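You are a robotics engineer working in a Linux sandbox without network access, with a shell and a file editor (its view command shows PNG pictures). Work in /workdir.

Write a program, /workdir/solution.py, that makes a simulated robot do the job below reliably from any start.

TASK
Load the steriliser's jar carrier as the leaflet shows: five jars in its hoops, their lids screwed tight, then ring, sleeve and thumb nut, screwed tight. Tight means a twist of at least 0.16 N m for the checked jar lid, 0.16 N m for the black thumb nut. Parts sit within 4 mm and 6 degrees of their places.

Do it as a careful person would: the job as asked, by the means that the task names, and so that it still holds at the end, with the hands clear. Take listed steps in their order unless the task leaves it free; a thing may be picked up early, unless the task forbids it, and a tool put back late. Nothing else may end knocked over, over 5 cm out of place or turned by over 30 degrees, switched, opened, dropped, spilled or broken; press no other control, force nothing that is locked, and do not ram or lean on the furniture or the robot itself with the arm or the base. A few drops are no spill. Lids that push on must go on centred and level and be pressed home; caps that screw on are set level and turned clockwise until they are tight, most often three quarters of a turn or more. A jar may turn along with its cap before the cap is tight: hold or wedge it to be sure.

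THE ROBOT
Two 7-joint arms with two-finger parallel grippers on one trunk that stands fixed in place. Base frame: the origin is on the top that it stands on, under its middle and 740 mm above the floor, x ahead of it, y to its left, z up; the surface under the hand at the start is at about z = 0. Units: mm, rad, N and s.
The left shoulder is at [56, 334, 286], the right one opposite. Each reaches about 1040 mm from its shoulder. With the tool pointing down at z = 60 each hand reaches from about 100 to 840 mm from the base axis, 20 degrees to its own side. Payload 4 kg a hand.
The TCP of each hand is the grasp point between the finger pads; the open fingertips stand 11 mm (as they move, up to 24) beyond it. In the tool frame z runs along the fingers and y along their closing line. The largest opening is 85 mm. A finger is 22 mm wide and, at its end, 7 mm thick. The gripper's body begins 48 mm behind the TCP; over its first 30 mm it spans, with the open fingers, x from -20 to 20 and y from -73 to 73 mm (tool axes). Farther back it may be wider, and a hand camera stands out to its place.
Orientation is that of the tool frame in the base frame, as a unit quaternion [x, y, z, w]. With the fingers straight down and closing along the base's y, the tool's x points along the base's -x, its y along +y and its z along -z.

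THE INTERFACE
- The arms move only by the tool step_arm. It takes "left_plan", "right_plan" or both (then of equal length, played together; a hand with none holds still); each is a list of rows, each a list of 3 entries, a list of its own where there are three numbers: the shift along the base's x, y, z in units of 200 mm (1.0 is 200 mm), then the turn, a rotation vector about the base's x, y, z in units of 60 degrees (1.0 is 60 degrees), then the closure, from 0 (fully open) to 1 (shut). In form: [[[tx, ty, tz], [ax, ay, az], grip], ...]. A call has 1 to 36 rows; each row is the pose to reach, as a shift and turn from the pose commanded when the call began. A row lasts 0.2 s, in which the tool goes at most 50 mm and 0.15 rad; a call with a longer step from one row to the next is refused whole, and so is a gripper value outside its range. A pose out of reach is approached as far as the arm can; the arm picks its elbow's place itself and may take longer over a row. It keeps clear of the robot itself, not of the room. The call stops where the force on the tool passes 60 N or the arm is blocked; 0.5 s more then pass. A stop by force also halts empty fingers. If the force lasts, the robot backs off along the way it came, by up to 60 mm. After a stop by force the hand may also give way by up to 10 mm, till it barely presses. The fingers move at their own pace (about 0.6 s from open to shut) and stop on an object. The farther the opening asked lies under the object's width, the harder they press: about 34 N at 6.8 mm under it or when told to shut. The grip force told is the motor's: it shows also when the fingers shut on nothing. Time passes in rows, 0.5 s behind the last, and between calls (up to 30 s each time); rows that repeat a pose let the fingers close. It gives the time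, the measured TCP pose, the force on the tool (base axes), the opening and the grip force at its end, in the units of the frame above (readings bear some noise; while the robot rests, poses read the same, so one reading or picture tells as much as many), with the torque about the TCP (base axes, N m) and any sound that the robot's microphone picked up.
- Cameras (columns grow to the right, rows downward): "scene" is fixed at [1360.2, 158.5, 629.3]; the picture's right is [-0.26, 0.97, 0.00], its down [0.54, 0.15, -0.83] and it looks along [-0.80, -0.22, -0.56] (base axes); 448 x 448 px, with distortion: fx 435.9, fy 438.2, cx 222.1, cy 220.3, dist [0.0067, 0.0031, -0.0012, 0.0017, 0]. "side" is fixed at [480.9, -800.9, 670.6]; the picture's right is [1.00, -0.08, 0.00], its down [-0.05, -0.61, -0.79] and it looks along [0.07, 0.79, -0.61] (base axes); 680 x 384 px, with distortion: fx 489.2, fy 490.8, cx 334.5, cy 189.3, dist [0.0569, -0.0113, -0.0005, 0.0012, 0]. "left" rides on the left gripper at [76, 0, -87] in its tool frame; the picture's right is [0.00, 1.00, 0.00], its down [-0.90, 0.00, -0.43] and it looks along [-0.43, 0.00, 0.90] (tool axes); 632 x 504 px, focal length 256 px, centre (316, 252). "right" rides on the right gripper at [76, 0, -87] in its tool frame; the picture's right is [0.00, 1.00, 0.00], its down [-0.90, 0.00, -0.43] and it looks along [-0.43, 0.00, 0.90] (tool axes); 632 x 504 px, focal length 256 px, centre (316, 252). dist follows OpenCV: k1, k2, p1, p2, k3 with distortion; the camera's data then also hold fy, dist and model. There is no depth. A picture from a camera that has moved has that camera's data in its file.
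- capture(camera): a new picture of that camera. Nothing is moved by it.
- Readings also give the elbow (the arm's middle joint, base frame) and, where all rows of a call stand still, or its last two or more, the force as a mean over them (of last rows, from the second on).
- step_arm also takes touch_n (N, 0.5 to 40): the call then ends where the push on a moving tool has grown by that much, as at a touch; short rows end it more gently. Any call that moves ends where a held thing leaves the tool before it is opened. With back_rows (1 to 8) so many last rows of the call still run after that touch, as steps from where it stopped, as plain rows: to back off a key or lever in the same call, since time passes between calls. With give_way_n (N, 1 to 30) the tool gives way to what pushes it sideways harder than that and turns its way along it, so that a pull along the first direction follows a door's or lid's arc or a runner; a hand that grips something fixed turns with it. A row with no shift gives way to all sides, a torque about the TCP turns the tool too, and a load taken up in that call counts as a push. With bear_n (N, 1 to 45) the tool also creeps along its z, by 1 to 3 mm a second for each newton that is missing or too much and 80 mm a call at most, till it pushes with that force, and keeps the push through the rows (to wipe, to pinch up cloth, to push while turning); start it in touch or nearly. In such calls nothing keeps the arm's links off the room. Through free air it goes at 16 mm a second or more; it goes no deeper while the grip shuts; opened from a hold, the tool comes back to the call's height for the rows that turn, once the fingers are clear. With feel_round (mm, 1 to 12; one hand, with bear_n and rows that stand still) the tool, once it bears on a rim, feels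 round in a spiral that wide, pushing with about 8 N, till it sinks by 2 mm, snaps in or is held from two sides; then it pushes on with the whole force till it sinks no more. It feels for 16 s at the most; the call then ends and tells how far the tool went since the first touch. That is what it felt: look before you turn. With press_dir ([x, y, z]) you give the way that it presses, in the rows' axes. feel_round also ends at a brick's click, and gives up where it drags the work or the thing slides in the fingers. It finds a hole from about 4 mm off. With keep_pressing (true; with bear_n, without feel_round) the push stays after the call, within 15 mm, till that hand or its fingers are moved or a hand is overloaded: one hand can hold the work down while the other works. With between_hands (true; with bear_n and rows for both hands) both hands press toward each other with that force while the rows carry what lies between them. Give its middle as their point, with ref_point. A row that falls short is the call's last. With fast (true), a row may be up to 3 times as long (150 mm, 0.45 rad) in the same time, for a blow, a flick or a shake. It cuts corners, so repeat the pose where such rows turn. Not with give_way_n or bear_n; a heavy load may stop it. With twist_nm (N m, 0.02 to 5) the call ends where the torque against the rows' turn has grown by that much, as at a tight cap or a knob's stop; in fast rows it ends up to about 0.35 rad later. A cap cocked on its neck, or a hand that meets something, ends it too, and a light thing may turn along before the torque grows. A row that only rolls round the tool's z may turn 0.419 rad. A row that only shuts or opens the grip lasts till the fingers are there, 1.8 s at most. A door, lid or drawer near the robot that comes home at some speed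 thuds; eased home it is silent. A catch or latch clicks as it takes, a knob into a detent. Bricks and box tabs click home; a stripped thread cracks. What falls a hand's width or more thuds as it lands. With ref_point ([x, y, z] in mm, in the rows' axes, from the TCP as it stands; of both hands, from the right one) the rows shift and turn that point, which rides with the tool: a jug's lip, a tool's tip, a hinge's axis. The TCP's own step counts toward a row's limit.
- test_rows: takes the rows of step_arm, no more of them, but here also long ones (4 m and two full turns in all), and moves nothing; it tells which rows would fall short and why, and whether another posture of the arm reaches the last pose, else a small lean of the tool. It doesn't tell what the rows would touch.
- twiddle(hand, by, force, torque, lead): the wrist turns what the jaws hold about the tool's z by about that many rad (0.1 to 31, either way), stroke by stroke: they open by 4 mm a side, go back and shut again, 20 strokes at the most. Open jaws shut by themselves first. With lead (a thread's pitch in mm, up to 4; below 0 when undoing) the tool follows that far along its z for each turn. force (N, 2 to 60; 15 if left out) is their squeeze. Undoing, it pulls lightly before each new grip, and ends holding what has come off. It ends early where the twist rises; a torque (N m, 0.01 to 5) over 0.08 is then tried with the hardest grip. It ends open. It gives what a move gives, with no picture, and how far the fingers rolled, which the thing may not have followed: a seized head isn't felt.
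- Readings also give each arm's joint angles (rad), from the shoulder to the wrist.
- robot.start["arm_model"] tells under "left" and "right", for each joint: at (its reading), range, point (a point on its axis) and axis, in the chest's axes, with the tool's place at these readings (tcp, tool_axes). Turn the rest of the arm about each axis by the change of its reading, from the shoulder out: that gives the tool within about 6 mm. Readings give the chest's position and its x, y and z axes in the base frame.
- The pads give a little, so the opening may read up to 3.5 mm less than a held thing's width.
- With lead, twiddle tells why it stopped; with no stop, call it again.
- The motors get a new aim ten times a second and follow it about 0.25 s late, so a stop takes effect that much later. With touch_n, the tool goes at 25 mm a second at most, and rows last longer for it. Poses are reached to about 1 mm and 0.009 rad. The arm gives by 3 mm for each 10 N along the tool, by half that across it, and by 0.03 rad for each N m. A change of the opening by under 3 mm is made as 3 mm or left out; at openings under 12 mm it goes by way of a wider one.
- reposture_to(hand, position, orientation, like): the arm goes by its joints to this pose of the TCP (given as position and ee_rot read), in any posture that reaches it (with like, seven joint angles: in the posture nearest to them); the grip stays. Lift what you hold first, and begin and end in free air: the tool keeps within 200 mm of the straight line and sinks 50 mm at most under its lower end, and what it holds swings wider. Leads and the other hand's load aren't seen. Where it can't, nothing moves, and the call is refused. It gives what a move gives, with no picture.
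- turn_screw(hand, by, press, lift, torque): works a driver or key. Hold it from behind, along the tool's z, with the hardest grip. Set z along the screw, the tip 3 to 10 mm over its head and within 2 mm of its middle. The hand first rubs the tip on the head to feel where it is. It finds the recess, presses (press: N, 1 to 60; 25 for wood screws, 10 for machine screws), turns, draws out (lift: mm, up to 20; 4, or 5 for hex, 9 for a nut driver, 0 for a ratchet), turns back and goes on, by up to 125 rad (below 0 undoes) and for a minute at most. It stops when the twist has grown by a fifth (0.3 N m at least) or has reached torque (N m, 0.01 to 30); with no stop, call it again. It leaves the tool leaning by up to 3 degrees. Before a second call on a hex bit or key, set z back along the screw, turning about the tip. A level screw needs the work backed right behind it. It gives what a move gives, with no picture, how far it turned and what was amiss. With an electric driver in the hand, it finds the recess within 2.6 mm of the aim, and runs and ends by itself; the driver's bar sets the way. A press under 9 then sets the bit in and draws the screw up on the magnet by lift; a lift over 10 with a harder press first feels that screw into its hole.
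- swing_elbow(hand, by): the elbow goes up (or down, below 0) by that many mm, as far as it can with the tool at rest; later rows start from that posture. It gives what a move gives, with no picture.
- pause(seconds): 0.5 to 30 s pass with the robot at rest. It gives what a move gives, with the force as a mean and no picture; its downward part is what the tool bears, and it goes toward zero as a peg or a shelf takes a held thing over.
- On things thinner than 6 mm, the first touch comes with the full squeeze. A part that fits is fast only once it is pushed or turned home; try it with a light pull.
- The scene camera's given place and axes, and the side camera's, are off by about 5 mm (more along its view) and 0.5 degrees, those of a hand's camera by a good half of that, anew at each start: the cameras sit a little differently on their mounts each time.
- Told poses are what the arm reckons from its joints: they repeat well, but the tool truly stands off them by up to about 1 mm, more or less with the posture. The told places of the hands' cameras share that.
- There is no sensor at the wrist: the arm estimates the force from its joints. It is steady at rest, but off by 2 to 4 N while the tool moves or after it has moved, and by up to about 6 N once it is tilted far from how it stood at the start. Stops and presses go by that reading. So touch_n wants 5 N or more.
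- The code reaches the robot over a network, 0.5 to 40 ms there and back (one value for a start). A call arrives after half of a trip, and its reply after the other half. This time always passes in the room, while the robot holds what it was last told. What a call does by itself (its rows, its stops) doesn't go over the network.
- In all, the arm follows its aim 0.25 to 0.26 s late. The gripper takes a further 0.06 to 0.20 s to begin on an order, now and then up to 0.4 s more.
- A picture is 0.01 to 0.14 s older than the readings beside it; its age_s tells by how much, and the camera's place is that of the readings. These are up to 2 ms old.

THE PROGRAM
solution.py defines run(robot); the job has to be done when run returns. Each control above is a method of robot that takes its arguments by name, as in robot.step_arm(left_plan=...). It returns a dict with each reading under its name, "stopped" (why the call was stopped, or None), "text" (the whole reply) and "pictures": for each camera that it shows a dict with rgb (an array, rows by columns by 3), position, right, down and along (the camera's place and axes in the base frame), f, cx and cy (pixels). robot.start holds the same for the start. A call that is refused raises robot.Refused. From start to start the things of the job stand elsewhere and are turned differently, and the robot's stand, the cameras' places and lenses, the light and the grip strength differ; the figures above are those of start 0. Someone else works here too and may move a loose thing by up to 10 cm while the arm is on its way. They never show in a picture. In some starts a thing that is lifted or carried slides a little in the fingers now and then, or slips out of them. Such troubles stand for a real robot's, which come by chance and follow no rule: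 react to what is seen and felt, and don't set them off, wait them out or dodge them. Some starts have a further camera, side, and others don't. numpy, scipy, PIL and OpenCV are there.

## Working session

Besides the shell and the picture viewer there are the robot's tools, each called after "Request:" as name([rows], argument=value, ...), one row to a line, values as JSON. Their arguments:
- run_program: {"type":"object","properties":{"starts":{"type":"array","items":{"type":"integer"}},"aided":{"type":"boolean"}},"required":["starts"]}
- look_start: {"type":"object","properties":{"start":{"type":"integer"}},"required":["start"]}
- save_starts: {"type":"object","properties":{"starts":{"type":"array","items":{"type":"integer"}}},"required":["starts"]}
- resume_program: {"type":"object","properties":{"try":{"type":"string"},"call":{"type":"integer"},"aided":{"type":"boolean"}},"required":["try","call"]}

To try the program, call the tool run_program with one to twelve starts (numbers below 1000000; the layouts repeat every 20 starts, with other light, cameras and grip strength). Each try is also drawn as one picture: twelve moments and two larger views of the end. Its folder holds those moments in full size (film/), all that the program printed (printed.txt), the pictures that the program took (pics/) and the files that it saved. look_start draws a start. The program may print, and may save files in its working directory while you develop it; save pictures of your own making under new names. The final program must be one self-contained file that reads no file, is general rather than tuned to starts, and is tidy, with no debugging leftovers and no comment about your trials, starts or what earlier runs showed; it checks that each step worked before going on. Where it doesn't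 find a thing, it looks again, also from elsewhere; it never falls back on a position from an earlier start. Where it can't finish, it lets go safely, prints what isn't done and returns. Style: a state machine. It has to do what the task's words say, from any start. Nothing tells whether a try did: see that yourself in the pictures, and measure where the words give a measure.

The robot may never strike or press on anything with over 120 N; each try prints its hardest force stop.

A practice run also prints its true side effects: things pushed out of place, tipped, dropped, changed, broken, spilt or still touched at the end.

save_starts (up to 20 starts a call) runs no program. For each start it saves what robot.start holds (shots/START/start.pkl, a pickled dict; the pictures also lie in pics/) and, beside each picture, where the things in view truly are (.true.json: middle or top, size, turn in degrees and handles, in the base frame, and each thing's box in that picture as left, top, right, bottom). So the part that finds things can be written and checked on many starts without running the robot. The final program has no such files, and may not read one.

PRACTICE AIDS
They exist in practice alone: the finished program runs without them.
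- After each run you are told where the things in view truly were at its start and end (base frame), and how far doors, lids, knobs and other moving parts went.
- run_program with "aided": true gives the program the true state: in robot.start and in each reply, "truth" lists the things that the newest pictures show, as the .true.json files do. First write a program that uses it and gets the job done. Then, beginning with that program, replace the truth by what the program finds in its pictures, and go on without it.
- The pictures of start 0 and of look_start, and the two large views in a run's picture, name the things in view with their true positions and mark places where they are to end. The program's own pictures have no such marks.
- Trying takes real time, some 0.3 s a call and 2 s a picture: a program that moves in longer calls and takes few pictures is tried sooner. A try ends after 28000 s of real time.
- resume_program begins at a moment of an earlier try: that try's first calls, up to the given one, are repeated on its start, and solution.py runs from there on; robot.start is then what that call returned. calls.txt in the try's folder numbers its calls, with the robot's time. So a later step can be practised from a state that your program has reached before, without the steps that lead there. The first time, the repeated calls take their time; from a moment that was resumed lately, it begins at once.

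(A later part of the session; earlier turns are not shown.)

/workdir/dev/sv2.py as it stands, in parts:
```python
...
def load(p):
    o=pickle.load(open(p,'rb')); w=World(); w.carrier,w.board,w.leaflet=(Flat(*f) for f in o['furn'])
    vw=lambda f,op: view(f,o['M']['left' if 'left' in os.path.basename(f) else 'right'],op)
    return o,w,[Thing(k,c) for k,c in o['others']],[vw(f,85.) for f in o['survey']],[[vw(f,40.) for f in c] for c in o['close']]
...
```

Request:
resume_program(try="033_start114", call=502, aided=true)

```text
start 114: the program ran to its end; ended at 841 s after 14 calls; force stops 0; side effects: st jar1 is still touched; picture: runs/043_start114/film.png
truly, at the start (base frame, mm): jar carrier middle [463.0, -10.0, 92.0], turned 45.0 degrees; small rillettes jar middle [290.0, -154.0, 45.0], turned -124.0 degrees; small rillettes jar middle [316.0, -313.0, 45.0], turned 142.0 degrees; small rillettes jar middle [354.0, -384.0, 45.0], turned -47.0 degrees; small rillettes jar middle [267.0, -258.0, 45.0], turned -125.0 degrees; small rillettes jar middle [356.0, -107.0, 45.0], turned 45.0 degrees; clamping ring middle [633.0, 110.0, 23.0], turned 45.0 degrees; wooden sleeve middle [771.0, 194.0, 20.0], turned 40.0 degrees; checked jar lid middle [555.0, -159.0, 17.0], turned 45.0 degrees; checked jar lid middle [615.0, -99.0, 17.0], turned 45.0 degrees; checked jar lid middle [692.0, -65.0, 17.0], turned 126.0 degrees; checked jar lid middle [735.0, 22.0, 17.0], turned 45.0 degrees; checked jar lid middle [695.0, 321.0, 5.0], turned -134.0 degrees; black thumb nut middle [842.0, 188.0, 9.0], turned -166.0 degrees; leaflet middle [259.0, 225.0, 133.0], turned 53.0 degrees; jar board middle [488.0, -35.0, 13.0], turned 45.0 degrees
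truly, at the end (base frame, mm): jar carrier middle [463.0, -10.0, 92.0], turned 45.0 degrees; small rillettes jar middle [492.0, 49.0, 53.0], turned 162.0 degrees; small rillettes jar middle [474.0, -74.0, 53.0], turned 27.0 degrees; small rillettes jar middle [404.0, -39.0, 53.0], turned 170.0 degrees; small rillettes jar middle [530.0, -20.0, 53.0], turned 104.0 degrees; small rillettes jar middle [416.0, 38.0, 53.0], turned -51.0 degrees; clamping ring middle [633.0, 111.0, 23.0], turned 45.0 degrees; wooden sleeve middle [771.0, 194.0, 20.0], turned 40.0 degrees; checked jar lid middle [404.0, -39.0, 83.0], turned 60.0 degrees; checked jar lid middle [474.0, -74.0, 83.0], turned 33.0 degrees; checked jar lid middle [416.0, 38.0, 83.0], turned -149.0 degrees; checked jar lid middle [530.0, -20.0, 83.0], turned -167.0 degrees; checked jar lid middle [492.0, 49.0, 83.0], turned -31.0 degrees; black thumb nut middle [842.0, 188.0, 9.0], turned -166.0 degrees; jar board middle [488.0, -35.0, 13.0], turned 45.0 degrees; leaflet middle [259.0, 225.0, 133.0], turned 53.0 degrees
truly, parts that move: cheese mill presser slides from 0 (shut) to 38 (open) mm: -0 at the start, -0 to -0 on the way, -0 at the end; cheese mill lid turns from 0 (shut) to 100 (open) degrees: -0 at the start, -0 to -0 on the way, -0 at the end
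DEV STOP
```

```bash
cd /workdir && cat src/f_job.py
```

```text
# ---------------------------------------------------------------- the job, as a state machine

# Places over the table from which each hand's camera looks round: x, y, and its heading and pitch in degrees.
LOOKOUTS = {"right": [(430, -330, 180, 8), (590, -260, 40, 10), (470, -90, 100, 0)],
            "left": [(430, 260, 170, 8), (620, 260, -40, 12), (560, 90, -90, 0)]}
LOOKOUT_HEIGHT, INSPECTION_HEIGHT = 320.0, 215.0
# How far above its seat a part may seem to stop and yet be in its place: at once, and after it was eased in.
LEEWAY = {"jar": (13, 13), "lid": (1.3, 4), "ring": (13, 13), "sleeve": (13, 13), "nut": (4.5, 6)}
LID_TWIST, MOST_LID_TWIST, NUT_TWIST = 0.18, 0.5, 0.25
MOST_TROUBLES, MOST_SEARCHES, MOST_TRANSFERS = 30, 4, 70


class Job:
    """Each state is a method that does one step, checks it and returns the next state."""

    def __init__(self, robot):
        self.world = World()
        self.rig = Rig(robot, self.world)
        self.planner = Planner(self.rig)
        self.hand = self.rig.hands[1]
        self.inspector = self.transfer = self.gripped = self.clamp = self.thing = self.doubt = None
        self.calibrated = self.shifted = False
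        self.troubles = self.searches = self.transfers = 0
        self.random = np.random.default_rng(0)

    def run(self):
        state = self.start
        while state is not None:
            try:
                state = state()
            except Exception as trouble:
                print("%s: %s" % (state.__name__, trouble))
                self.troubles += 1
                self.planner.vary()
                state = self.recover if self.troubles < MOST_TROUBLES else self.leave

    # ------------------------------------------------------------ moves that several states share

    def use(self, hand):
        hand.other.park()
        self.hand = hand

    def views_of(self, place, height):
        """Two pictures of a place from above, taken side by side."""
        hand, options = self.hand, []
        out = np.cross(at_height(place, 0) - at_height(hand.chain.shoulder, 0), UP)
        for pitch in 0, 0.3, -0.4, 0.6, 0.85:
            for yaw in np.radians(np.arange(0, 360, 20)):
                R = rot(unit(out) * pitch) @ tool(yaw)
                middle = at_height(place, 0) + R[:, 2] * height / R[2, 2] - 25 * R[:, 0]
                poses = sorted(((middle + side * R[:, 1], R) for side in (-42, 42)),
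                               key=lambda pose: norm(pose[0] - hand.pose[0]))
                if room(self.world, poses, hand.opening).min() > 12:
                    options.append((hand.posture_for(poses)[1] + self.planner.variety * self.random.random(), poses))
            cost, poses = min(options, key=lambda option: option[0], default=(math.inf, None))
            if cost < math.inf:
                hand.go(poses)
                first = hand.look()
                hand.line(*poses[1])
                return [first, hand.look()]
        raise Trouble("the %s hand cannot get a view of (%.0f, %.0f)" % (hand.side, *place[:2]))

    def hover_over(self, thing, sweep):
        """Brings an empty hand above a fitted part; gives the height at which it can grip that and turn it by sweep."""
        (level, overlap, _), opening = GRIPS[thing.kind], thing.grip_width + 12
        top, low = thing.top[2] + fingertip(opening) + 12, thing.foot[2] + level - overlap + fingertip(thing.grip_width)
        skip = [t for t in self.world.fitted() if t.slot == thing.slot and gap(t.centre, thing.centre) < 10]
        skip += ["carrier"] * (ENTRIES[thing.kind] == POST_TOP)
        options = []
        for hand in self.hand, self.hand.other:
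            for yaw in np.radians(np.arange(0, 360, 10)):
                poses = [(at_height(thing.centre, z), tool(yaw + turn))
                         for z, turn in ((top, 0), (low, 0), (low, sweep / 2), (low, sweep))]
                free = room(self.world, poses, opening, skip).min()
                if free > 2:
                    options.append((hand.posture_for(poses)[1] + 0.4 * max(12 - free, 0), poses))
            cost, poses = min(options, key=lambda option: option[0], default=(math.inf, None))
            if cost < math.inf:
                self.use(hand)
                hand.set_opening(opening)
                hand.go(poses)
                return low
        raise Trouble("no hand can reach the fitted %s" % thing.kind)

    def take_hold(self, thing, sweep):
        """Grips a fitted part from above so that it can be turned by sweep."""
        low = self.hover_over(thing, sweep)
        self.hand.reach((at_height(thing.centre, low), self.hand.aim[1]))
        self.hand.grip(thing)

    def is_cocked(self, lid, sweep):
        """Looks from close by whether a lid lies askew on its jar; if so, it counts as loose again."""
        self.hover_over(lid, sweep)
        found, value = measure_fitted(self.world, lid, [self.hand.look()], AXES[:2] * 0.15)
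        if value < 0.4:
            self.world.things.remove(lid)
            raise Trouble("a lid is no longer where it was")
        if found.tilt > 0.14:
            lid.adopt(found)
            lid.slot = None
            self.hand.let_go()
        return not lid.fitted

    def is_down(self, thing, opening, allowed):
        """Feels with the fingertips whether the top of a screwed part is as low as it should be."""
        hand, down = self.hand, SCREWED_DOWN[thing.kind] + thing.height + fingertip(opening)
        above = at_height(thing.centre, down + SEATS[thing.kind] - SCREWED_DOWN[thing.kind] + 7)
        hand.line(above, twist_nm=2)
        hand.set_opening(opening)
        hand.line(at_height(above, down - 6), pace=3, touch_n=6)
        height = hand.pose[0][2] - down
        hand.line(above, twist_nm=2)
        if height < -1.3:
            raise Trouble("the fingertips do not find the %s" % thing.kind)
        return height < allowed

    # ------------------------------------------------------------ finding things

    def start(self):
        for hand in self.rig.hands:
            hand.line(at_height(hand.pose[0], max(hand.pose[0][2], LOOKOUT_HEIGHT)))
        return self.survey

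    def survey(self):
        """Looks over the whole table with both hands' cameras and finds everything anew."""
        world, views = self.world, []
        if self.doubt is not None:
            views += self.views_of(self.doubt, INSPECTION_HEIGHT + 25)
        for hand in self.hand, self.hand.other:
            self.use(hand)
            for x, y, yaw, pitch in LOOKOUTS[hand.side]:
                shift = self.random.uniform(-1, 1, 3) * min(self.searches + self.troubles, 2)
                pose = (vec(x + 30 * shift[0], y + 30 * shift[1], LOOKOUT_HEIGHT),
                        tool(math.radians(yaw + 15 * shift[2]), math.radians(pitch)))
                if hand.posture_for([pose])[0] is not None:
                    hand.go([pose])
                    views.append(hand.look())
        locate_carrier(world, views)
        if self.calibrated:
            views += self.look_into_carrier()
        else:
            self.calibrate(views)
        find_parts(world, views)
        self.doubt = None
        self.searches += 1
        return self.choose

    def calibrate(self, views):
        """Corrects both cameras' mounts on the carrier's plate, and finds the board and the leaflet."""
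        world = self.world
        own = {hand: [view for view in views if view.mount is hand.mount] for hand in self.rig.hands}
        find_furniture(world, views)
        for hand in self.hand, self.hand.other:
            self.use(hand)
            out = bearing(world.carrier.centre - hand.chain.shoulder)
            for turn, back in (60, 20), (180, -10), (300, 50):
                yaw = out + math.radians(turn)
                pose = at_height(world.carrier.centre - back * heading(yaw), INSPECTION_HEIGHT), tool(yaw)
                if room(world, [pose], hand.opening)[0] > 12 and hand.posture_for([pose])[0] is not None:
                    hand.go([pose])
                    own[hand].append(hand.look())
            track_carrier(world, own[hand][-2:])
            world.move_carrier(calibrate(own[hand], world.carrier))
        find_furniture(world, views)
        self.calibrated = True

    def look_into_carrier(self):
        """Measures the carrier and all that is in it with the working hand's camera."""
        self.inspector = None
        views = self.views_of(self.world.carrier.centre, INSPECTION_HEIGHT)
        track_carrier(self.world, views)
        read_carrier(self.world, views)
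        self.inspector = self.hand
        return views

    def inspect(self):
        self.look_into_carrier()
        return self.choose

    # ------------------------------------------------------------ what comes next

    def choose(self):
        world = self.world
        for thing in world.fitted():
            self.thing, step = thing, None
            if thing.kind == "lid" and not thing.screwed:
                step = self.screw_lid
            elif thing.kind == "lid" and not thing.tight and not world.free_slots("lid"):
                step = self.hold_jar
            elif thing.kind == "ring" and abs(world.ring_turn(thing)) > 0.045 and not world.of("sleeve", True):
                step = self.turn_ring
            elif thing.kind == "nut" and not thing.tight:
                step = self.screw_nut
            if step is not None:
                return step if self.inspector else self.inspect
        kind = next((kind for kind in COUNTS if world.free_slots(kind)), None)
        if kind is None:
            return self.leave if self.inspector else self.inspect
        if len(world.things) < sum(COUNTS.values()) and self.searches < 2:
            return self.survey
        self.transfer = self.planner.plan(world.of(kind, False))
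        if self.transfer is None:
            return self.survey if self.searches < MOST_SEARCHES else self.leave
        self.use(self.transfer.hand)
        if self.transfer.goal.fitted and self.inspector is not self.hand:
            return self.inspect
        self.transfers += 1
        return self.fetch if self.transfers < MOST_TRANSFERS else self.leave

    # ------------------------------------------------------------ taking, carrying and setting down

    def fetch(self):
        """Looks at the part from close by, and takes it."""
        world, hand, transfer = self.world, self.hand, self.transfer
        thing = self.thing = transfer.thing
        others, views = [t for t in world.things if t is not thing], []
        hand.set_opening(GRIPS[thing.kind][2])
        hand.travel(transfer.posture)
        for pose in looking_poses(transfer.pose, transfer.side):
            if views:
                hand.line(*pose)
            views.append(hand.look())
            found = search_parts(world, thing.kind, views, 1, others, thing)
            if not found or not all(plain_in(view, found[0], others) for view in views):
                world.things.remove(thing)
                raise Trouble("the %s is no longer where it was" % thing.kind)
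        found = found[0]
        if found.look == "lying sleeve" and found.axis @ thing.axis < 0:
            found.axis = -found.axis
        R = swing(thing.axis, found.axis) @ transfer.pose[1]
        as_planned = angle_between(thing.axis, found.axis) < (0.07 if transfer.goal.fitted else 0.5)
        thing.adopt(found)
        pose = grasp_pose(world, thing, R) if as_planned else None
        if pose is None or Carry(hand, thing, transfer.goal).onward(pose, thing.held_from(pose)) is None:
            self.planner.vary()
            return self.choose
        hand.line(pose[0] - 26 * R[:, 2], R)
        hand.reach(pose)
        hand.grip(thing)
        hand.take(thing)
        self.gripped = hand.held, hand.look() if transfer.goal.fitted else None
        return self.carry

    def carry(self):
        goal = self.transfer.goal
        self.carry_to(goal)
        return self.insert if goal.fitted else self.topple if goal.leaning else self.set_down

    def carry_to(self, goal, clearance=CLEARANCE):
        hand = self.hand
        path = Carry(hand, hand.load, goal, clearance).onward(hand.aim, hand.held)
        if path is None:
            raise Trouble("there is no way to carry the %s" % goal.kind)
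        hand.trace(path)

    def check_load(self, view):
        """Measures how the part lies in the fingers now."""
        hand = self.hand
        hand.held, value = measure_held(*self.gripped, view)
        carried = hand.carried
        if value < 0.1 or not hand.grips(carried):
            raise Trouble("the %s is not seen in the fingers" % carried.kind)
        if carried.kind == "ring":
            carried.spin = spokes_turn(carried, [(view, view.clear)])
            hand.held = carried.held_from(hand.pose)
        return carried

    def carrier_is_there(self, view):
        """Whether the carrier still stands under the held part; if it is seen to have moved, it is found anew."""
        world, hand, before = self.world, self.hand, self.world.carrier
        if carrier_shows(world, [view], [hand.carried]):
            return True
        hand.line(hand.aim[0] + UP * 60)
        views = [hand.look()]
        locate_carrier(world, views, [hand.carried])
        track_carrier(world, views, [hand.carried])
        if gap(world.carrier.centre, before.centre) > 3 or abs(world.carrier.yaw - before.yaw) > 0.04:
            return False
        world.move_carrier(before)
        return True

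    def ease_in(self, goal, z):
        """Gets the held part off a rim by a light push, or else by feeling round; tells whether it is down at last."""
        hand, (at_once, at_last) = self.hand, LEEWAY[goal.kind]
        for means in {"dwell": 7}, {"dwell": 2, "feel_round": 4}:
            if hand.pose[0][2] > z + at_once:
                hand.push(**means)
            if hand.pose[0][2] > z + at_once:
                hand.lower(z - 9)
        if goal.kind == "lid":
            hand.held = measure_held(*self.gripped, hand.look())[0]
        return hand.carried.tilt < 0.1 and -7 < hand.carried.foot[2] - goal.foot[2] < at_last

    def set_down(self):
        """Lowers the part until the table or the board bears it, and lets go."""
        hand, thing = self.hand, self.hand.load
        drop = hand.carried.shell()[:, 2].min() - self.world.floor(hand.carried.centre)
        hand.lower(hand.aim[0][2] - drop - 18)
        carried = hand.carried
        thing.adopt(carried if carried.lying else carried.levelled(self.world.floor(carried.centre)))
        hand.let_go()
        return self.choose

    def topple(self):
        """Lets a part that is nearly turned over fall on its foot, and has it looked for anew."""
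        self.world.things.remove(self.hand.load)
        self.doubt, self.searches = self.hand.carried.centre, 1
        self.hand.let_go()
        return self.survey

    def insert(self):
        """Sets the part in its hoop, on its jar or on the post."""
        hand, thing, goal, view = self.hand, self.hand.load, self.transfer.goal, self.hand.look()
        carried = self.check_load(view)
        if not self.carrier_is_there(view):
            self.transfer.goal = self.world.seat(thing.kind, goal.slot)
            return self.carry
        if carried.tilt > 0.12 or thing.kind in SCREWED_DOWN and hand.held is not self.gripped[0]:
            raise Trouble("the %s has shifted in the fingers" % thing.kind)
        R = swing(carried.axis, UP) @ hand.pose[1]
        if thing.kind == "ring":
            R = rot(-self.world.ring_turn(carried) * UP) @ R
        p = goal.centre - R @ hand.held.centre
        above = at_height(p, max(hand.aim[0][2], p[2] + ENTRIES[thing.kind] + 7 - goal.foot[2]))
        hand.line(above, R)
        hand.lower(p[2] - 9)
        plainly = -3 < hand.pose[0][2] - p[2] < LEEWAY[thing.kind][0]
        if not plainly and not self.ease_in(goal, p[2]):
            hand.line(at_height(hand.aim[0], above[2]), twist_nm=2)
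            raise Trouble("the %s does not go down in its place" % thing.kind)
        thing.adopt(goal)
        thing.slot, hand.load, self.searches = goal.slot, None, 1
        if thing.kind in SCREWED_DOWN and plainly:
            return self.screw_lid if thing.kind == "lid" else self.screw_nut
        hand.let_go()
        return self.inspect

    # ------------------------------------------------------------ screwing

    def screw_lid(self):
        """Turns the lid down in strokes, with a light push, until the jar turns along."""
        lid = self.thing
        if not self.hand.grips(lid):
            if self.is_cocked(lid, -STROKE):
                return self.choose
            self.take_hold(lid, -STROKE)
        hand = self.hand
        yaw, level = bearing(-hand.aim[1][:, 0]), SEATS["lid"] + 2 + fingertip(lid.grip_width)
        for stroke in range(4):
            z = level - min(0.9 * stroke, SEATS["lid"] - SCREWED_DOWN["lid"])
            if stroke or abs(hand.pose[0][2] - z) > 3:
                hand.set_opening(lid.grip_width + 8)
                hand.line(at_height(lid.centre, z), tool(bearing(-hand.aim[1][:, 0])), twist_nm=2)
                hand.line(R=tool(yaw), turn=0.4)
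                hand.grip(lid)
            hand.line(at_height(lid.centre, z - 3), twist_nm=2)
            hand.line(at_height(lid.centre, z - 3.9), tool(yaw - STROKE), twist_nm=0.6)
        hand.set_opening(lid.grip_width + 8)
        lid.screwed = self.is_down(lid, 32, 1.7)
        if not lid.screwed:
            return self.back_off
        lid.centre[2] = SCREWED_DOWN["lid"] + lid.height / 2
        return self.inspect

    def back_off(self):
        """Turns a lid or the nut that has not gone down backwards a little, so that its thread can take anew."""
        thing = self.thing
        if thing.kind == "lid" and self.is_cocked(thing, STROKE):
            return self.choose
        self.take_hold(thing, STROKE)
        self.hand.line(R=rot(STROKE * UP) @ self.hand.aim[1], twist_nm=1)
        self.hand.let_go()
        self.transfers += 4
        return self.inspect if self.transfers < MOST_TRANSFERS else self.leave

    def hold_jar(self):
        """Measures a lid with one hand's camera, and takes hold of its jar from the side with the other hand."""
        lid = self.thing
        clamp = self.clamp = self.planner.clamp(lid)
        if clamp is None:
            return self.shift_carrier
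        self.use(clamp.holder)
        for self.hand, posture in zip((clamp.holder, clamp.turner), clamp.postures):
            self.hand.set_opening(CLAMP_OPENING)
            self.hand.travel(posture)
        views = [self.hand.look()]
        self.hand.line(*looking_poses(clamp.turning(lid), clamp.side)[1])
        found, value = measure_fitted(self.world, lid, views + [self.hand.look()])
        if value < 0.35 or gap(found.centre, lid.centre) > 7:
            raise Trouble("a lid is no longer where it was")
        jar = self.world.in_slot("jar", lid.slot)
        lid.centre[:2] = jar.centre[:2] = found.centre[:2]
        clamp.holder.line(*clamp.holding(lid, RETREAT - 8))
        clamp.holder.reach(clamp.holding(lid))
        clamp.holder.grip(jar)
        return self.tighten_lid

    def shift_carrier(self):
        """Draws the carrier a little by its post, once at most, where there is no room for the hands at a jar."""
        world = self.world
        place = None if self.shifted else self.planner.roomier_place(self.thing)
        if place is None:
            raise Trouble("the hands cannot get at a jar and its lid together")
        self.take_hold(Thing("post", at_height(world.carrier.centre, POST_TOP - SIZES["post"][1] / 2)), 0)
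        self.shifted = True
        self.hand.line(at_height(place, self.hand.aim[0][2]), pace=4, twist_nm=2)
        world.move_carrier(Flat(*self.hand.pose[0][:2], world.carrier.yaw))
        self.hand.let_go()
        return self.inspect

    def tighten_lid(self):
        """Turns the lid of the held jar in short strokes, until it has stood firm through several in a row."""
        lid, clamp, firm = self.thing, self.clamp, 0
        holder, turner = clamp.holder, clamp.turner
        turner.line(*clamp.turning(lid, 0, 22))
        turner.reach(clamp.turning(lid))
        for _ in range(int(1.3 / clamp.sweep) + 2):
            turner.line(*clamp.turning(lid, clamp.sweep), twist_nm=MOST_LID_TWIST)
            turner.grip(lid)
            stroke = [clamp.turning(lid, angle) for angle in np.arange(-clamp.sweep, clamp.sweep, 0.05)[::-1]]
            stopped = turner.trace(stroke, twist_nm=MOST_LID_TWIST)
            loaded = clamp.twist(lid)
            turner.set_opening(CLAMP_OPENING - 3)
            twist = MOST_LID_TWIST if stopped else loaded - clamp.twist(lid)
            firm = firm + 1 if twist > LID_TWIST else 0
            if firm >= max(2, 0.29 / clamp.sweep):
                lid.twist = twist
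                break
        else:
            lid.screwed = False
            raise Trouble("a lid does not get tight")
        turner.let_go(CLAMP_RETREAT)
        holder.set_opening(CLAMP_OPENING)
        holder.let_go()
        return self.choose if any(not lid.tight for lid in self.world.of("lid")) else self.inspect

    def turn_ring(self):
        """Turns the ring on the post until its spokes point at the lids."""
        ring = self.thing
        turn = -self.world.ring_turn(ring)
        self.take_hold(ring, turn)
        self.hand.line(R=rot(turn * UP) @ self.hand.aim[1], turn=0.05, twist_nm=1)
        self.hand.let_go()
        self.transfers += 1
        return self.inspect if self.transfers < MOST_TRANSFERS else self.leave

    def screw_nut(self):
        """Runs the nut down the post until the twist rises, and tries that once more."""
        nut = self.thing
        if not self.hand.grips(nut):
            self.take_hold(nut, -STROKE)
        hand, stops = self.hand, 0
        for _ in range(8):
            reply = self.rig.call("twiddle", hand=hand.side, by=20, lead=1.5, torque=NUT_TWIST, force=15)
            hand.aim, hand.asked = hand.pose, hand.opening
            stops = stops + 1 if "torque asked for" in (reply["stopped"] or "") else 0
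            if stops == 2:
                break
        else:
            raise Trouble("the nut does not get tight")
        if not self.is_down(nut, 19, 3):
            return self.back_off
        nut.centre[2], nut.twist = SCREWED_DOWN["nut"] + nut.height / 2, NUT_TWIST
        hand.let_go()
        return self.inspect

    # ------------------------------------------------------------ when something went wrong, and at the end

    def recover(self):
        """Puts down what the hand still holds, draws back, and has everything looked at again."""
        hand = self.hand
        self.doubt = None if self.world.board is None else hand.pose[0] + 20 * hand.pose[1][:, 2]
        self.draw_back()
        self.searches = min(self.searches, 1)
        return self.survey

    def draw_back(self):
        """Frees both hands and takes them out from between the things."""
        for hand in self.hand, self.hand.other:
            hand.aim = hand.pose
            if hand.still_holds():
                self.put_down()
            if hand.load is not None:
                self.world.things.remove(hand.load)
                hand.load = None
            if room(self.world, [hand.pose], hand.opening)[0] < 25:
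                hand.let_go()

    def put_down(self):
        """Sets the held part down where it was taken from, or else on another free place."""
        hand, thing = self.hand, self.hand.load
        spots = self.planner.spots(thing)
        if thing.tilt < 0.07:
            spots.insert(0, thing.foot)
        elif not hand.carried.tilt < 0.3 and self.world.relief(hand.carried.centre, 45, [thing]) <= BOARD_TOP:
            spots = []
        for spot in spots:
            try:
                self.carry_to(Thing(thing.kind, spot + UP * (thing.height / 2 + 12)), CLEARANCE + 12)
                break
            except Trouble:
                if not hand.still_holds():
                    break
        if hand.still_holds():
            self.set_down()
        self.doubt = hand.pose[0]

    def leave(self):
        """Takes both hands clear, and tells what is not done."""
        try:
            self.draw_back()
            for hand in self.hand, self.hand.other:
                hand.park()
        except Exception as trouble:
            print("leave: %s" % trouble)
        screwed = [t for t in self.world.fitted() if t.kind in SCREWED_DOWN]
        left = ["%d %s not fitted" % (len(self.world.free_slots(kind)), kind)
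                for kind in COUNTS if self.world.free_slots(kind)]
        left += ["%s not tight" % t.kind for t in screwed if not t.tight]
        twists = ", ".join("%s %.2f" % (t.kind, t.twist) for t in screwed)
        print("Not done: " + ", ".join(left) if left else "The carrier is loaded. Twists in N m: " + twists)
        return None


def run(robot):
    Job(robot).run()
```

```bash
cd /workdir && ls runs/043_start114 && cat runs/043_start114/log.txt | cut -c1-260 | head -60; cat runs/043_start114/printed.txt; tail -20 runs/043_start114/calls.txt | cut -c1-200
```

```text
calls.txt
film
film.png
log.txt
pics
printed.txt
rec.json
solution.py
state_1.pkl
  984 STATE choose 
  984 STATE hold_jar 
  989    #2 repo l t811 [300.1 500.0 410.5] yaw -34 tilt 0.3 Fz -0.5 Tz 0.0 w 60.4 0.0   DQ 0.19  
  990    #3 step r t812 [573.2 -69.8 77.9] yaw -50 tilt 75.8 Fz 0.5 Tz 0.04 w 62.8 0.1 twist_nm=2    
  993    #4 repo r t814 [573.2 -69.5 198.4] yaw -50 tilt 75.9 Fz -1.6 Tz -0.17 w 62.8 0.3     
 1004    #5 repo r t827 [511.6 -198.3 76.4] yaw -49 tilt 74.5 Fz -0.2 Tz 0.29 w 62.8 0.0     
 1006    #6 repo r t829 [449.0 -135.0 78.2] yaw -111 tilt 76.0 Fz -1.0 Tz -0.1 w 62.8 0.1     
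 1007    #7 step l t830 [300.1 499.9 410.4] yaw -34 tilt 0.3 Fz -0.5 Tz 0.09 w 63.6 0.1 twist_nm=2    
 1009    #8 repo l t832 [530.6 295.1 348.2] yaw -73 tilt 2.1 Fz -1.5 Tz 0.12 w 63.6 0.1     
 1012    #9 repo l t835 [516.5 -84.2 212.5] yaw -111 tilt 0.1 Fz -0.8 Tz 0.07 w 63.6 0.1     
 1012    #10 capture 0
 1014    #11 step l t837 [474.6 -69.1 156.5] yaw -111 tilt 0.1 Fz -1.1 Tz 0.04 w 63.6 0.0     
 1014    #12 capture 1
 1015   measure_fitted lid4 z78.6 t0 v1.21 d[1.7 0.7 0.7] err[0.9 0.4 0.4] tilt0
 1015    #13 step r t838 [453.6 -127.5 76.1] yaw -111 tilt 76.0 Fz 0.2 Tz 0.01 w 62.8 0.1     
 1017    #14 step r t840 [468.0 -89.4 65.7] yaw -111 tilt 76.0 Fz -2.9 Tz 0.16 w 62.8 0.2 touch_n=10    
 1020    #15 step r t841 [468.5 -89.6 66.2] yaw -111 tilt 76.0 Fz -2.5 Tz 0.13 w 53.6 30.6 twist_nm=2    
 1020 END troubles 0
DEV STOP
497 799.6 s step_arm
498 800.7 s step_arm
499 801.8 s step_arm
500 803.1 s step_arm
501 804.3 s step_arm
502 805.2 s step_arm
503 810.7 s reposture_to
504 811.6 s step_arm
505 813.6 s reposture_to
506 826.9 s reposture_to
507 828.9 s reposture_to
508 829.9 s step_arm
509 832.2 s reposture_to
510 835.2 s reposture_to
511 835.2 s capture
512 837.0 s step_arm
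513 837.0 s capture
514 837.9 s step_arm
515 840.1 s step_arm
516 841.3 s step_arm
```

```bash
cd /workdir && for r in 040_start224 041_start228 041_start237 041_start241; do echo == $r; cat runs/$r/printed.txt | cut -c1-330; done; ls runs/041_start237; grep -n -i refus runs/041_start237/calls.txt | head; python3 - <<'E'
import json
r=json.load(open('/workdir/runs/041_start237/rec.json'))
print(type(r), list(r)[:10] if isinstance(r,dict) else r[:2])
E
```

```text
== 040_start224
insert: the lid has shifted in the fingers
hold_jar: reposture_to was refused: it found no way there; nothing moved
The carrier is loaded. Twists in N m: lid 0.50, lid 0.50, lid 0.50, lid 0.50, lid 0.50, nut 0.25
== 041_start228
fetch: the right fingers did not close on the jar
hold_jar: reposture_to was refused: it found no way there; nothing moved
The carrier is loaded. Twists in N m: lid 0.50, lid 0.50, lid 0.50, lid 0.50, lid 0.50, nut 0.25
== 041_start237
fetch: the jar is no longer where it was
hold_jar: reposture_to was refused: it found no way there; nothing moved
hold_jar: reposture_to was refused: it found no way there; nothing moved
hold_jar: reposture_to was refused: it found no way there; nothing moved
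The carrier is loaded. Twists in N m: lid 0.50, lid 0.50, lid 0.50, lid 0.50, lid 0.50, nut 0.25
== 041_start241
survey: the carrier is no longer where it was
hold_jar: reposture_to was refused: it found no way there; nothing moved
hold_jar: reposture_to was refused: it found no way there; nothing moved
The carrier is loaded. Twists in N m: lid 0.50, lid 0.50, lid 0.50, lid 0.50, lid 0.50, nut 0.25
calls.txt
film
film.png
pics
printed.txt
solution.pyTraceback (most recent call last):
  File "<stdin>", line 2, in <module>
FileNotFoundError: [Errno 2] No such file or directory: '/workdir/runs/041_start237/rec.json'
```

```bash
cd /workdir && cat src/e_plan.py
```

```text
# ---------------------------------------------------------------- planning how a part is taken and carried

# Height of the grip above the part's foot, how far the fingertips pass that, and the opening on the way in.
GRIPS = {"jar": (46, 8, 75), "lid": (6, 4, 66), "ring": (18, 4, 45), "sleeve": (26, 4, 40), "nut": (9, 4, 50),
         "post": (12, 4, 20)}
STROKE = 1.2
CLEARANCE, CARRIER_SHIFT = 7.0, 40.0
RAISES = 17, 70, 240
TOPPLING_AXIS, TOPPLING_HEIGHT = vec(0.87, 0, 0.5), 40.0
# How steeply the hand that holds a jar comes down and how far the hand on its lid leans away, the handiest first.
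SLANTS = np.radians([(14, 0), (20, 0), (25, 0), (30, 0), (30, 10), (35, 10), (35, 0), (35, 20), (40, 10), (40, 20),
                     (40, 0), (45, 20), (45, 10), (50, 20), (50, 10)])
CLAMP_OPENING, CLAMP_RETREAT = 63.0, 100.0


def grasp_pose(world, thing, R):
    """The tool's pose, with these axes, in which the pads lie on the thing; None where there is no room."""
    level, overlap, opening = GRIPS[thing.kind]
    axis = thing.sense * thing.axis
    lean = -float(R[:, 0] @ axis)
    corner = np.clip(25 * lean, -7, 7) if thing.flat else 0
    if not thing.flat:
        level += (thing.height / 2 - level) * abs(lean)
    p = thing.centre + (level - thing.height / 2) * axis - R @ (corner, 0, fingertip(thing.grip_width) - overlap)
    skip = [thing] + [t for t in world.fitted() if gap(t.centre, thing.centre) < t.radius]
    for lift in np.arange(0, 3.1, 0.5):
        pose = p + lift * (axis if thing.flat else UP), R
        if min(room(world, [pose], opening)[0], room(world, [pose], thing.grip_width, skip)[0]) > 1.4:
            return pose
    return None


def room(world, poses, opening, skip=()):
    """The gripper's distance from the nearest thing in each pose."""
    hand = hand_spheres(opening)
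    points = np.array([p + hand[:, :3] @ R.T for p, R in poses])
    return (world.distance(points, skip) - hand[:, 3]).min(1)


def looking_poses(pose, side):
    """Two poses on the way to a grasp from which the thing is measured."""
    p, R = pose
    return [(p - 110 * R[:, 2] + 45 * side * R[:, 1], R), (p - 55 * R[:, 2], R)]


def turned(pose, angle, about):
    """A tool pose turned about the vertical through a place."""
    return about + rot(angle * UP) @ (pose[0] - about), rot(angle * UP) @ pose[1]


def thinned(poses, shift=28.0, turn=0.14):
    """Evenly paced poses along the same path, which start and end slowly."""
    dense = [p for a, b in zip(poses, poses[1:]) for p in between(a, b, steps_between(a, b, shift / 7, turn / 7))]
    kept = [poses[0]]
    for i, (pose, after) in enumerate(zip(dense, dense[1:])):
        ease = min(1, 0.35 + min(i, len(dense) - i) / 20)
        if steps_between(kept[-1], after, shift * ease, turn) > 1:
            kept.append(pose)
    return kept[1:] + [poses[-1]]


class Carry:
    """The ways of taking a held thing to a goal, just above what lies between, so that a slip does no harm."""

    def __init__(self, hand, load, goal, clearance=CLEARANCE):
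        self.hand, self.world, self.load, self.goal, self.clearance = hand, hand.world, load, goal, clearance
        self.reach = math.hypot(load.radius, load.height / 2) if load.lying else load.radius
        self.way = None

    def endings(self, start, held):
        """Turns about the vertical, the best first, each with the poses that set the thing down."""
        goal, kind, thing = self.goal, self.goal.kind, held.moved(start[1], start[0])
        aside = thing.axis if goal.lying else np.cross(thing.axis, np.cross(thing.axis, start[1][:, 2]))
        righting = swing(thing.axis, math.cos(goal.tilt) * UP + math.sin(goal.tilt) * unit(at_height(aside, 0)))
        if goal.lying:
            turns = wrap(bearing(goal.axis) - bearing(thing.axis)) + np.pi * np.arange(-1, 2)
        elif kind == "ring" and goal.fitted:
            turns = (goal.spin - thing.spin) % FIFTH + FIFTH * np.arange(-4, 4)
        else:
            turns = np.radians(np.arange(-240, 241, 15))
        skip = [self.load, "floor"] + [t for t in self.world.fitted() if kind == "lid" and t.slot == goal.slot]
        skip += ["carrier"] * (goal.fitted and ENTRIES[kind] == POST_TOP)
        options = []
        for turn in turns:
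            R = rot(turn * UP) @ righting @ start[1]
            poses = [(goal.centre - R @ held.centre, R)]
            if goal.fitted and kind in SCREWED_DOWN:
                poses += [turned(poses[0], angle, goal.centre) for angle in (-STROKE / 2, -STROKE)]
            poses.append((poses[-1][0] - RETREAT * R[:, 2], poses[-1][1]))
            free = room(self.world, poses, goal.grip_width + 10, skip).min()
            if free > 2 and room(self.world, poses[:1], goal.grip_width, [self.load] + skip[2:])[0] > -1:
                options.append((0.4 * abs(turn) + 0.4 * max(12 - free, 0), turn, righting, poses))
        return [option[1:] for option in sorted(options, key=lambda option: option[0])]

    def path(self, start, held, turn, righting):
        """Poses from the start to just above the goal, and by how much the hand's size made them higher."""
        world, shell = self.world, held.shell()
        if self.way is None:
            self.way = world.low_way(start[0] + start[1] @ held.centre, self.goal.centre,
                                     max(self.reach, held.grip_width / 2 + 14) + 6, [self.load],
                                     self.hand.chain.shoulder)
        along = np.r_[0, np.linalg.norm(np.diff(self.way, axis=0), axis=1).cumsum()]
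        share = np.linspace(0, 1, int(max(along[-1] / 10, (abs(turn) + norm(rotvec(righting))) / 0.07)) + 2)
        axes = [rot(turn * k * UP) @ rot(rotvec(righting) * k) @ start[1] for k in np.clip(share * 1.15, 0, 1)]
        places = np.column_stack([np.interp(share * along[-1], along, w) for w in (*self.way.T, 0 * along)])
        ground = world.relief(places, self.reach + 6, [self.load])
        ground += np.where(ground > BOARD_TOP, 5, 0)
        places -= [R @ held.centre for R in axes]
        lowest = places[:, 2] = ground + self.clearance - [(shell @ R[2]).min() for R in axes]
        for _ in range(30):
            tight = room(world, list(zip(places, axes)), held.grip_width, [self.load]) < 4
            if not tight.any():
                break
            places[tight, 2] += 8
        raised = (places[:, 2] - lowest).max()
        apart = np.abs(share[:, None] - share) * max(along[-1], 40)
        places[:, 2] = (places[:, 2] - 2.5 * np.maximum(apart - 10, 0)).max(1)
        lifted = at_height(start[0], places[0, 2]), start[1]
        return thinned([start, lifted]) + thinned([lifted, *zip(places, axes)]), raised

    def options(self, start, held, most_raised, count):
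        """Paths that end within the arm's reach, each with the poses that follow it."""
        for turn, righting, ending in self.endings(start, held):
            if self.hand.posture_for(ending)[0] is None:
                continue
            path, raised = self.path(start, held, turn, righting)
            if raised <= most_raised:
                yield path, ending
            count -= 1
            if not count:
                return

    def posture(self, grasp, side, most_raised):
        """The posture at the first look from which the whole transfer can be made, or None."""
        for path, ending in self.options(grasp, self.load.held_from(grasp), most_raised, 4):
            posture = self.hand.posture_for(looking_poses(grasp, side) + [grasp] + path[1::2] + ending)[0]
            if posture is not None:
                return posture
        return None

    def onward(self, start, held):
        """The lowest path from a start pose that the arm can follow from its present posture, or None."""
        hand = self.hand
        for most_raised in RAISES:
            for path, ending in self.options(start, held, most_raised, 12):
                if len(hand.follow(hand.joints[None], [hand.aim, start] + path[1::2] + ending, 0)[0]):
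                    return path
        return None


class Transfer:
    """One part's way from where it is to a goal: its slot in the carrier, or a free place on the board."""

    def __init__(self, hand, thing, goal, pose, side, posture):
        self.hand, self.thing, self.goal, self.pose, self.side, self.posture = hand, thing, goal, pose, side, posture


class Clamp:
    """How two hands share a closed jar: one holds it from the side, just above its hoop, the other turns the lid.

    The fingers of both lie in the same two planes, so each takes the jar with the edge of its pads alone,
    and the steeper the holder comes down, the less the other may turn to either side.
    """

    def __init__(self, holder, way, slant, rolls):
        self.holder, self.turner, self.way, (self.rise, lean) = holder, holder.other, heading(way), slant
        self.axes = tool(way + np.pi, np.pi / 2 - self.rise) @ rot(rolls[0] * UP), tool(way, lean) @ rot(rolls[1] * UP)
        self.sweep = min(0.3, (0.215 + 0.18 * lean) / self.rise - 0.2)
        self.side = self.postures = None

    def crossing(self, lid):
        """How far the holder's wrist is on the other arm's side of the robot."""
        return -self.holding(lid, self.holder.chain.hand + 100)[0][1] * np.sign(self.holder.chain.shoulder[1])

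    def holding(self, lid, back=0.0):
        R = self.axes[0]
        corner = at_height(lid.centre, HOOP_TOP + 2.5) + (22 * math.sin(self.rise) - 5) * self.way
        return corner + 11 * np.sign(R[2, 0]) * R[:, 0] - (fingertip(2 * SIZES["jar"][0]) + back) * R[:, 2], R

    def turning(self, lid, angle=0.0, back=0.0):
        R = self.axes[1]
        tips = at_height(lid.centre, SCREWED_DOWN["lid"] + 4) - 5.5 * np.sign(R[:, 0] @ self.way) * R[:, 0]
        return turned((tips - (fingertip(lid.grip_width) + back) * R[:, 2], R), angle, lid.centre)

    def twist(self, lid):
        """The twist between lid and jar, as the mean of what the two arms feel."""
        return (self.turner.twist_about(lid.centre) - self.holder.twist_about(lid.centre)) / 2

    def cost(self, lid):
        """Finds the postures from which both arms come in, and tells how awkward that is."""
        world, hands = self.holder.world, (self.holder, self.turner)
        skip = [lid, world.in_slot("jar", lid.slot)]
        held = [self.holding(lid, back) for back in np.linspace(RETREAT, 0, 3)]
        turns = [self.turning(lid, 0, back) for back in np.linspace(CLAMP_RETREAT, 25, 4)]
        turns += [self.turning(lid, angle) for angle in (self.sweep, 0, -self.sweep)]
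        if room(world, held, CLAMP_OPENING, skip).min() < 1.5:
            return math.inf
        self.side = max((1, -1), key=lambda side: room(world, looking_poses(turns[-2], side), CLAMP_OPENING).min())
        turns = looking_poses(turns[-2], self.side) + turns
        body = hand_spheres(CLAMP_OPENING)
        body = body[body[:, 3] > 0]
        bodies = [(p + body[:, :3] @ R.T, body[:, 3]) for p, R in (held[-1], turns[-1], turns[-2], turns[-3])]
        free = min(room(world, held, CLAMP_OPENING, skip + ["carrier"]).min(),
                   room(world, turns, CLAMP_OPENING, skip).min(), *(apart(*bodies[0], *b) - 4 for b in bodies[1:]))
        if free < 2.5:
            return math.inf
        self.postures, costs = zip(*(hand.posture_for(poses, hand.parked)
                                     for hand, poses in zip(hands, (held, turns[:2] + turns[-3:]))))
        if sum(costs) == math.inf or self.turner.link_room(self.postures[1][None], self.postures[0])[0] < 8:
            return math.inf
        arms = [hand.spheres(hand.chain.refine(q, *pose, 20)[0], CLAMP_OPENING)
                for hand, q, pose in zip(hands, self.postures, (held[-1], turns[-2]))]
        if min(apart(a[2][0], a[3], b[i][0], b[i + 1]) for a, b in (arms, arms[::-1]) for i in (0, 2)) < 30:
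            return math.inf
        return sum(costs) + 1.5 * max(8 - free, 0)


def apart(centres, radii, other_centres, other_radii):
    """The least distance between two sets of spheres."""
    return (np.linalg.norm(centres[:, None] - other_centres, axis=-1) - radii[:, None] - other_radii).min()


class Planner:
    """Chooses hand, grasp and path. What cannot be fitted straight from above is first stood on the board."""

    def __init__(self, rig):
        self.rig, self.world = rig, rig.world
        self.random, self.variety = np.random.default_rng(0), 0.0
        self.effort = 0

    def vary(self):
        """Lets chance have more say in the choices, so that what did not work is not merely repeated."""
        self.variety = min(self.variety + 1, 4)

    def plan(self, things):
        """The transfer to be made next with one of these things, or None; awkward ones are tried last."""
        on_the_jars = [thing for thing in things if thing.centre[2] > SEATS["lid"]]
        things = sorted(on_the_jars or things, key=lambda thing: gap(thing.centre, self.world.carrier.centre))
        for self.effort in range(len(RAISES)):
            for planner in self.fitting, self.standing, self.laying:
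                for thing in things:
                    transfer = planner(thing)
                    if not transfer and thing.look == "lying sleeve":
                        thing.axis = -thing.axis
                        transfer = planner(thing)
                    if transfer:
                        return transfer
        return None

    def clamp(self, lid):
        """The handiest way of holding a jar while its lid is turned, or None."""
        ways = bearing(lid.centre - self.world.carrier.centre) + np.radians(np.arange(-50, 51, 5))
        for crossed, slant in itertools.product((False, True), SLANTS):
            clamps = [Clamp(hand, way, slant, rolls) for hand in self.rig.hands for way in ways
                      for rolls in itertools.product((0, np.pi), repeat=2)]
            clamps = [clamp for clamp in clamps if (clamp.crossing(lid) > 110) == crossed]
            costs = [clamp.cost(lid) + self.variety * self.random.random() for clamp in clamps]
            if min(costs, default=math.inf) < math.inf:
                return clamps[int(np.argmin(costs))]
        return None

    def roomier_place(self, lid):
        """A free place for the carrier, close by, at which the hands could get at this lid and its jar, or None."""
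        world, present = self.world, self.world.carrier
        for turn in np.radians([0, 45, -45, 90, -90, 135, -135, 180]):
            place = present.centre + CARRIER_SHIFT * heading(world.leaflet.yaw - np.pi / 2 + turn)
            crowded = any(gap(place, t.centre) < PLATE_RADIUS + t.radius + 8 for t in world.things if not t.fitted)
            if world.within_board(place) > 90 and not crowded:
                world.move_carrier(Flat(*place[:2], present.yaw))
                clamp = self.clamp(lid)
                world.move_carrier(present)
                if clamp is not None:
                    return place
        return None

    def hands_for(self, thing):
        """The hands that may take a thing, the nearer first."""
        near, far = sorted(self.rig.hands, key=lambda hand: gap(hand.chain.shoulder, thing.centre))
        farther = gap(far.chain.shoulder, thing.centre) - gap(near.chain.shoulder, thing.centre)
        return [near, far] if farther < 230 or self.effort else [near]

    def fitting(self, thing):
        if thing.tilt > 0.07:
            return None
        goals = [self.world.seat(thing.kind, slot) for slot in self.world.free_slots(thing.kind)]
        first = self.world.leaflet.centre if thing.kind == "jar" else self.hands_for(thing)[0].chain.shoulder
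        return self.transfer(thing, [0], sorted(goals, key=lambda goal: gap(goal.centre, first)), None)

    def standing(self, thing):
        """A thing that lies on its top is swung round as far as the hand can go, and falls the rest of the way."""
        if thing.overturned:
            goals = [Thing(thing.kind, spot + UP * TOPPLING_HEIGHT, TOPPLING_AXIS) for spot in self.spots(thing)]
            return self.transfer(thing, [65, 60, 55], goals, None)
        goals = [Thing(thing.kind, spot + UP * thing.height / 2) for spot in self.spots(thing)
                 if thing.tilt > 0.07 or gap(spot, thing.centre) > 30]
        leans = [45, 60, 72][:2 + self.effort] if thing.lying else [0, 15, 30, 45, 60]
        return self.transfer(thing, leans, goals, self.fitting)

    def laying(self, thing):
        """A thing that cannot be stood up where it is is first laid somewhere handier."""
        if thing.overturned:
            goals = [Thing(thing.kind, spot + UP * thing.height / 2, -UP) for spot in self.spots(thing)]
            return self.transfer(thing, [0, 15, 30, 45], goals, self.standing)
        if not thing.lying:
            return None
        shoulder = self.hands_for(thing)[0].chain.shoulder
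        goals = [Thing(thing.kind, spot + UP * thing.radius, way * np.cross(UP, spot - shoulder))
                 for spot in self.spots(thing) for way in (1, -1)]
        return self.transfer(thing, [90, 105, 120, 135] + [75, 60, 45] * thing.leaning, goals, self.standing)

    def leads_on(self, thing, goal, planner):
        """Whether the next transfer could be planned with the thing at this goal."""
        present = Thing(thing.kind, thing.centre, thing.axis, thing.spin)
        thing.adopt(goal)
        try:
            return planner(thing) is not None
        finally:
            thing.adopt(present)

    def spots(self, thing):
        """Free places on the board: the handiest for one arm, then the handiest for both."""
        world = self.world
        local = np.stack(np.meshgrid(*(np.arange(-h, h, 10.0) for h in BOARD_HALF), [BOARD_TOP]), -1).reshape(-1, 3)
        places, inside = world.board.to_base(local), -box_distance(local[:, :2], BOARD_HALF)
        size = thing.height / 2 + 10 if thing.lying else thing.radius
        free = np.min([world.distance(places + UP * z, [thing, "floor"]) for z in (5, 40)], axis=0) - size
        cost = (np.linalg.norm(places - thing.centre, axis=1) + 5 * np.maximum(55 - free, 0)
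                + 5 * np.maximum(size + 40 - inside, 0) + 2 * np.maximum(130 - world.leaflet_distance(places), 0))
        cost[(free < 14) | (inside < size + 8)] = np.inf
        reaches = [np.linalg.norm(places[:, :2] - hand.chain.shoulder[:2], axis=1) for hand in self.rig.hands]
        strain = [4 * np.maximum(np.maximum(400 - reach, reach - 640), 0) for reach in reaches]
        return [*peaks(places, -cost - np.minimum(*strain), 70, 3), *peaks(places, -cost - np.maximum(*strain), 70, 3)]

    def grasps(self, hand, thing, lean):
        """Grasps of the thing that the hand can reach, the best first."""
        axis = thing.sense * thing.axis
        if angle_between(axis, UP) < 0.07:
            yaws = np.radians(np.arange(0, 360, 15))
        else:
            yaws = bearing(axis) + np.radians([0, 180, 15, -15, 165, 195] + [35, -35, 145, 215] * thing.flat)
        found, opening = [], GRIPS[thing.kind][2]
        for yaw, pitch in itertools.product(yaws, {lean, -lean}):
            R = swing(UP, axis) @ tool(yaw, math.radians(pitch))
            seen_from_above = angle_between(R @ (LENS - 55 * UP), UP) < (0.9 if self.effort < 2 else 1.2)
            pose = grasp_pose(self.world, thing, R) if R[2, 2] < -0.3 and seen_from_above else None
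            if pose is None or not len(hand.chain.postures(*pose)):
                continue
            for side in 1, -1:
                poses = looking_poses(pose, side)
                cost = hand.posture_for(poses + [pose])[1] if room(self.world, poses, opening).min() > 8 else math.inf
                if cost < math.inf:
                    free = room(self.world, [pose], opening, [thing, "floor"])[0]
                    cost += self.variety * self.random.random()
                    found.append((cost + 0.4 * max(14 - free, 0) + 6 * abs(R[2, 1]), pose, side))
                    break
        return [grasp[1:] for grasp in sorted(found, key=lambda grasp: grasp[0])]

    def transfer(self, thing, leans, goals, next_planner):
        """The first workable transfer, with the least lean of the hand against the thing's axis."""
        hands, dead_ends = self.hands_for(thing), []
        carries = [Carry(hand, thing, goal) for hand in hands for goal in goals]
        for lean in leans:
            for hand in hands:
                grasps = self.grasps(hand, thing, lean)
                for carry in (carry for carry in carries if carry.hand is hand and carry.goal not in dead_ends):
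                    for pose, side in grasps[:3] + grasps[3::4]:
                        posture = carry.posture(pose, side, RAISES[self.effort])
                        if posture is None:
                            continue
                        if next_planner is None or self.leads_on(thing, carry.goal, next_planner):
                            return Transfer(hand, thing, carry.goal, pose, side, posture)
                        dead_ends.append(carry.goal)
                        break
        return None
```

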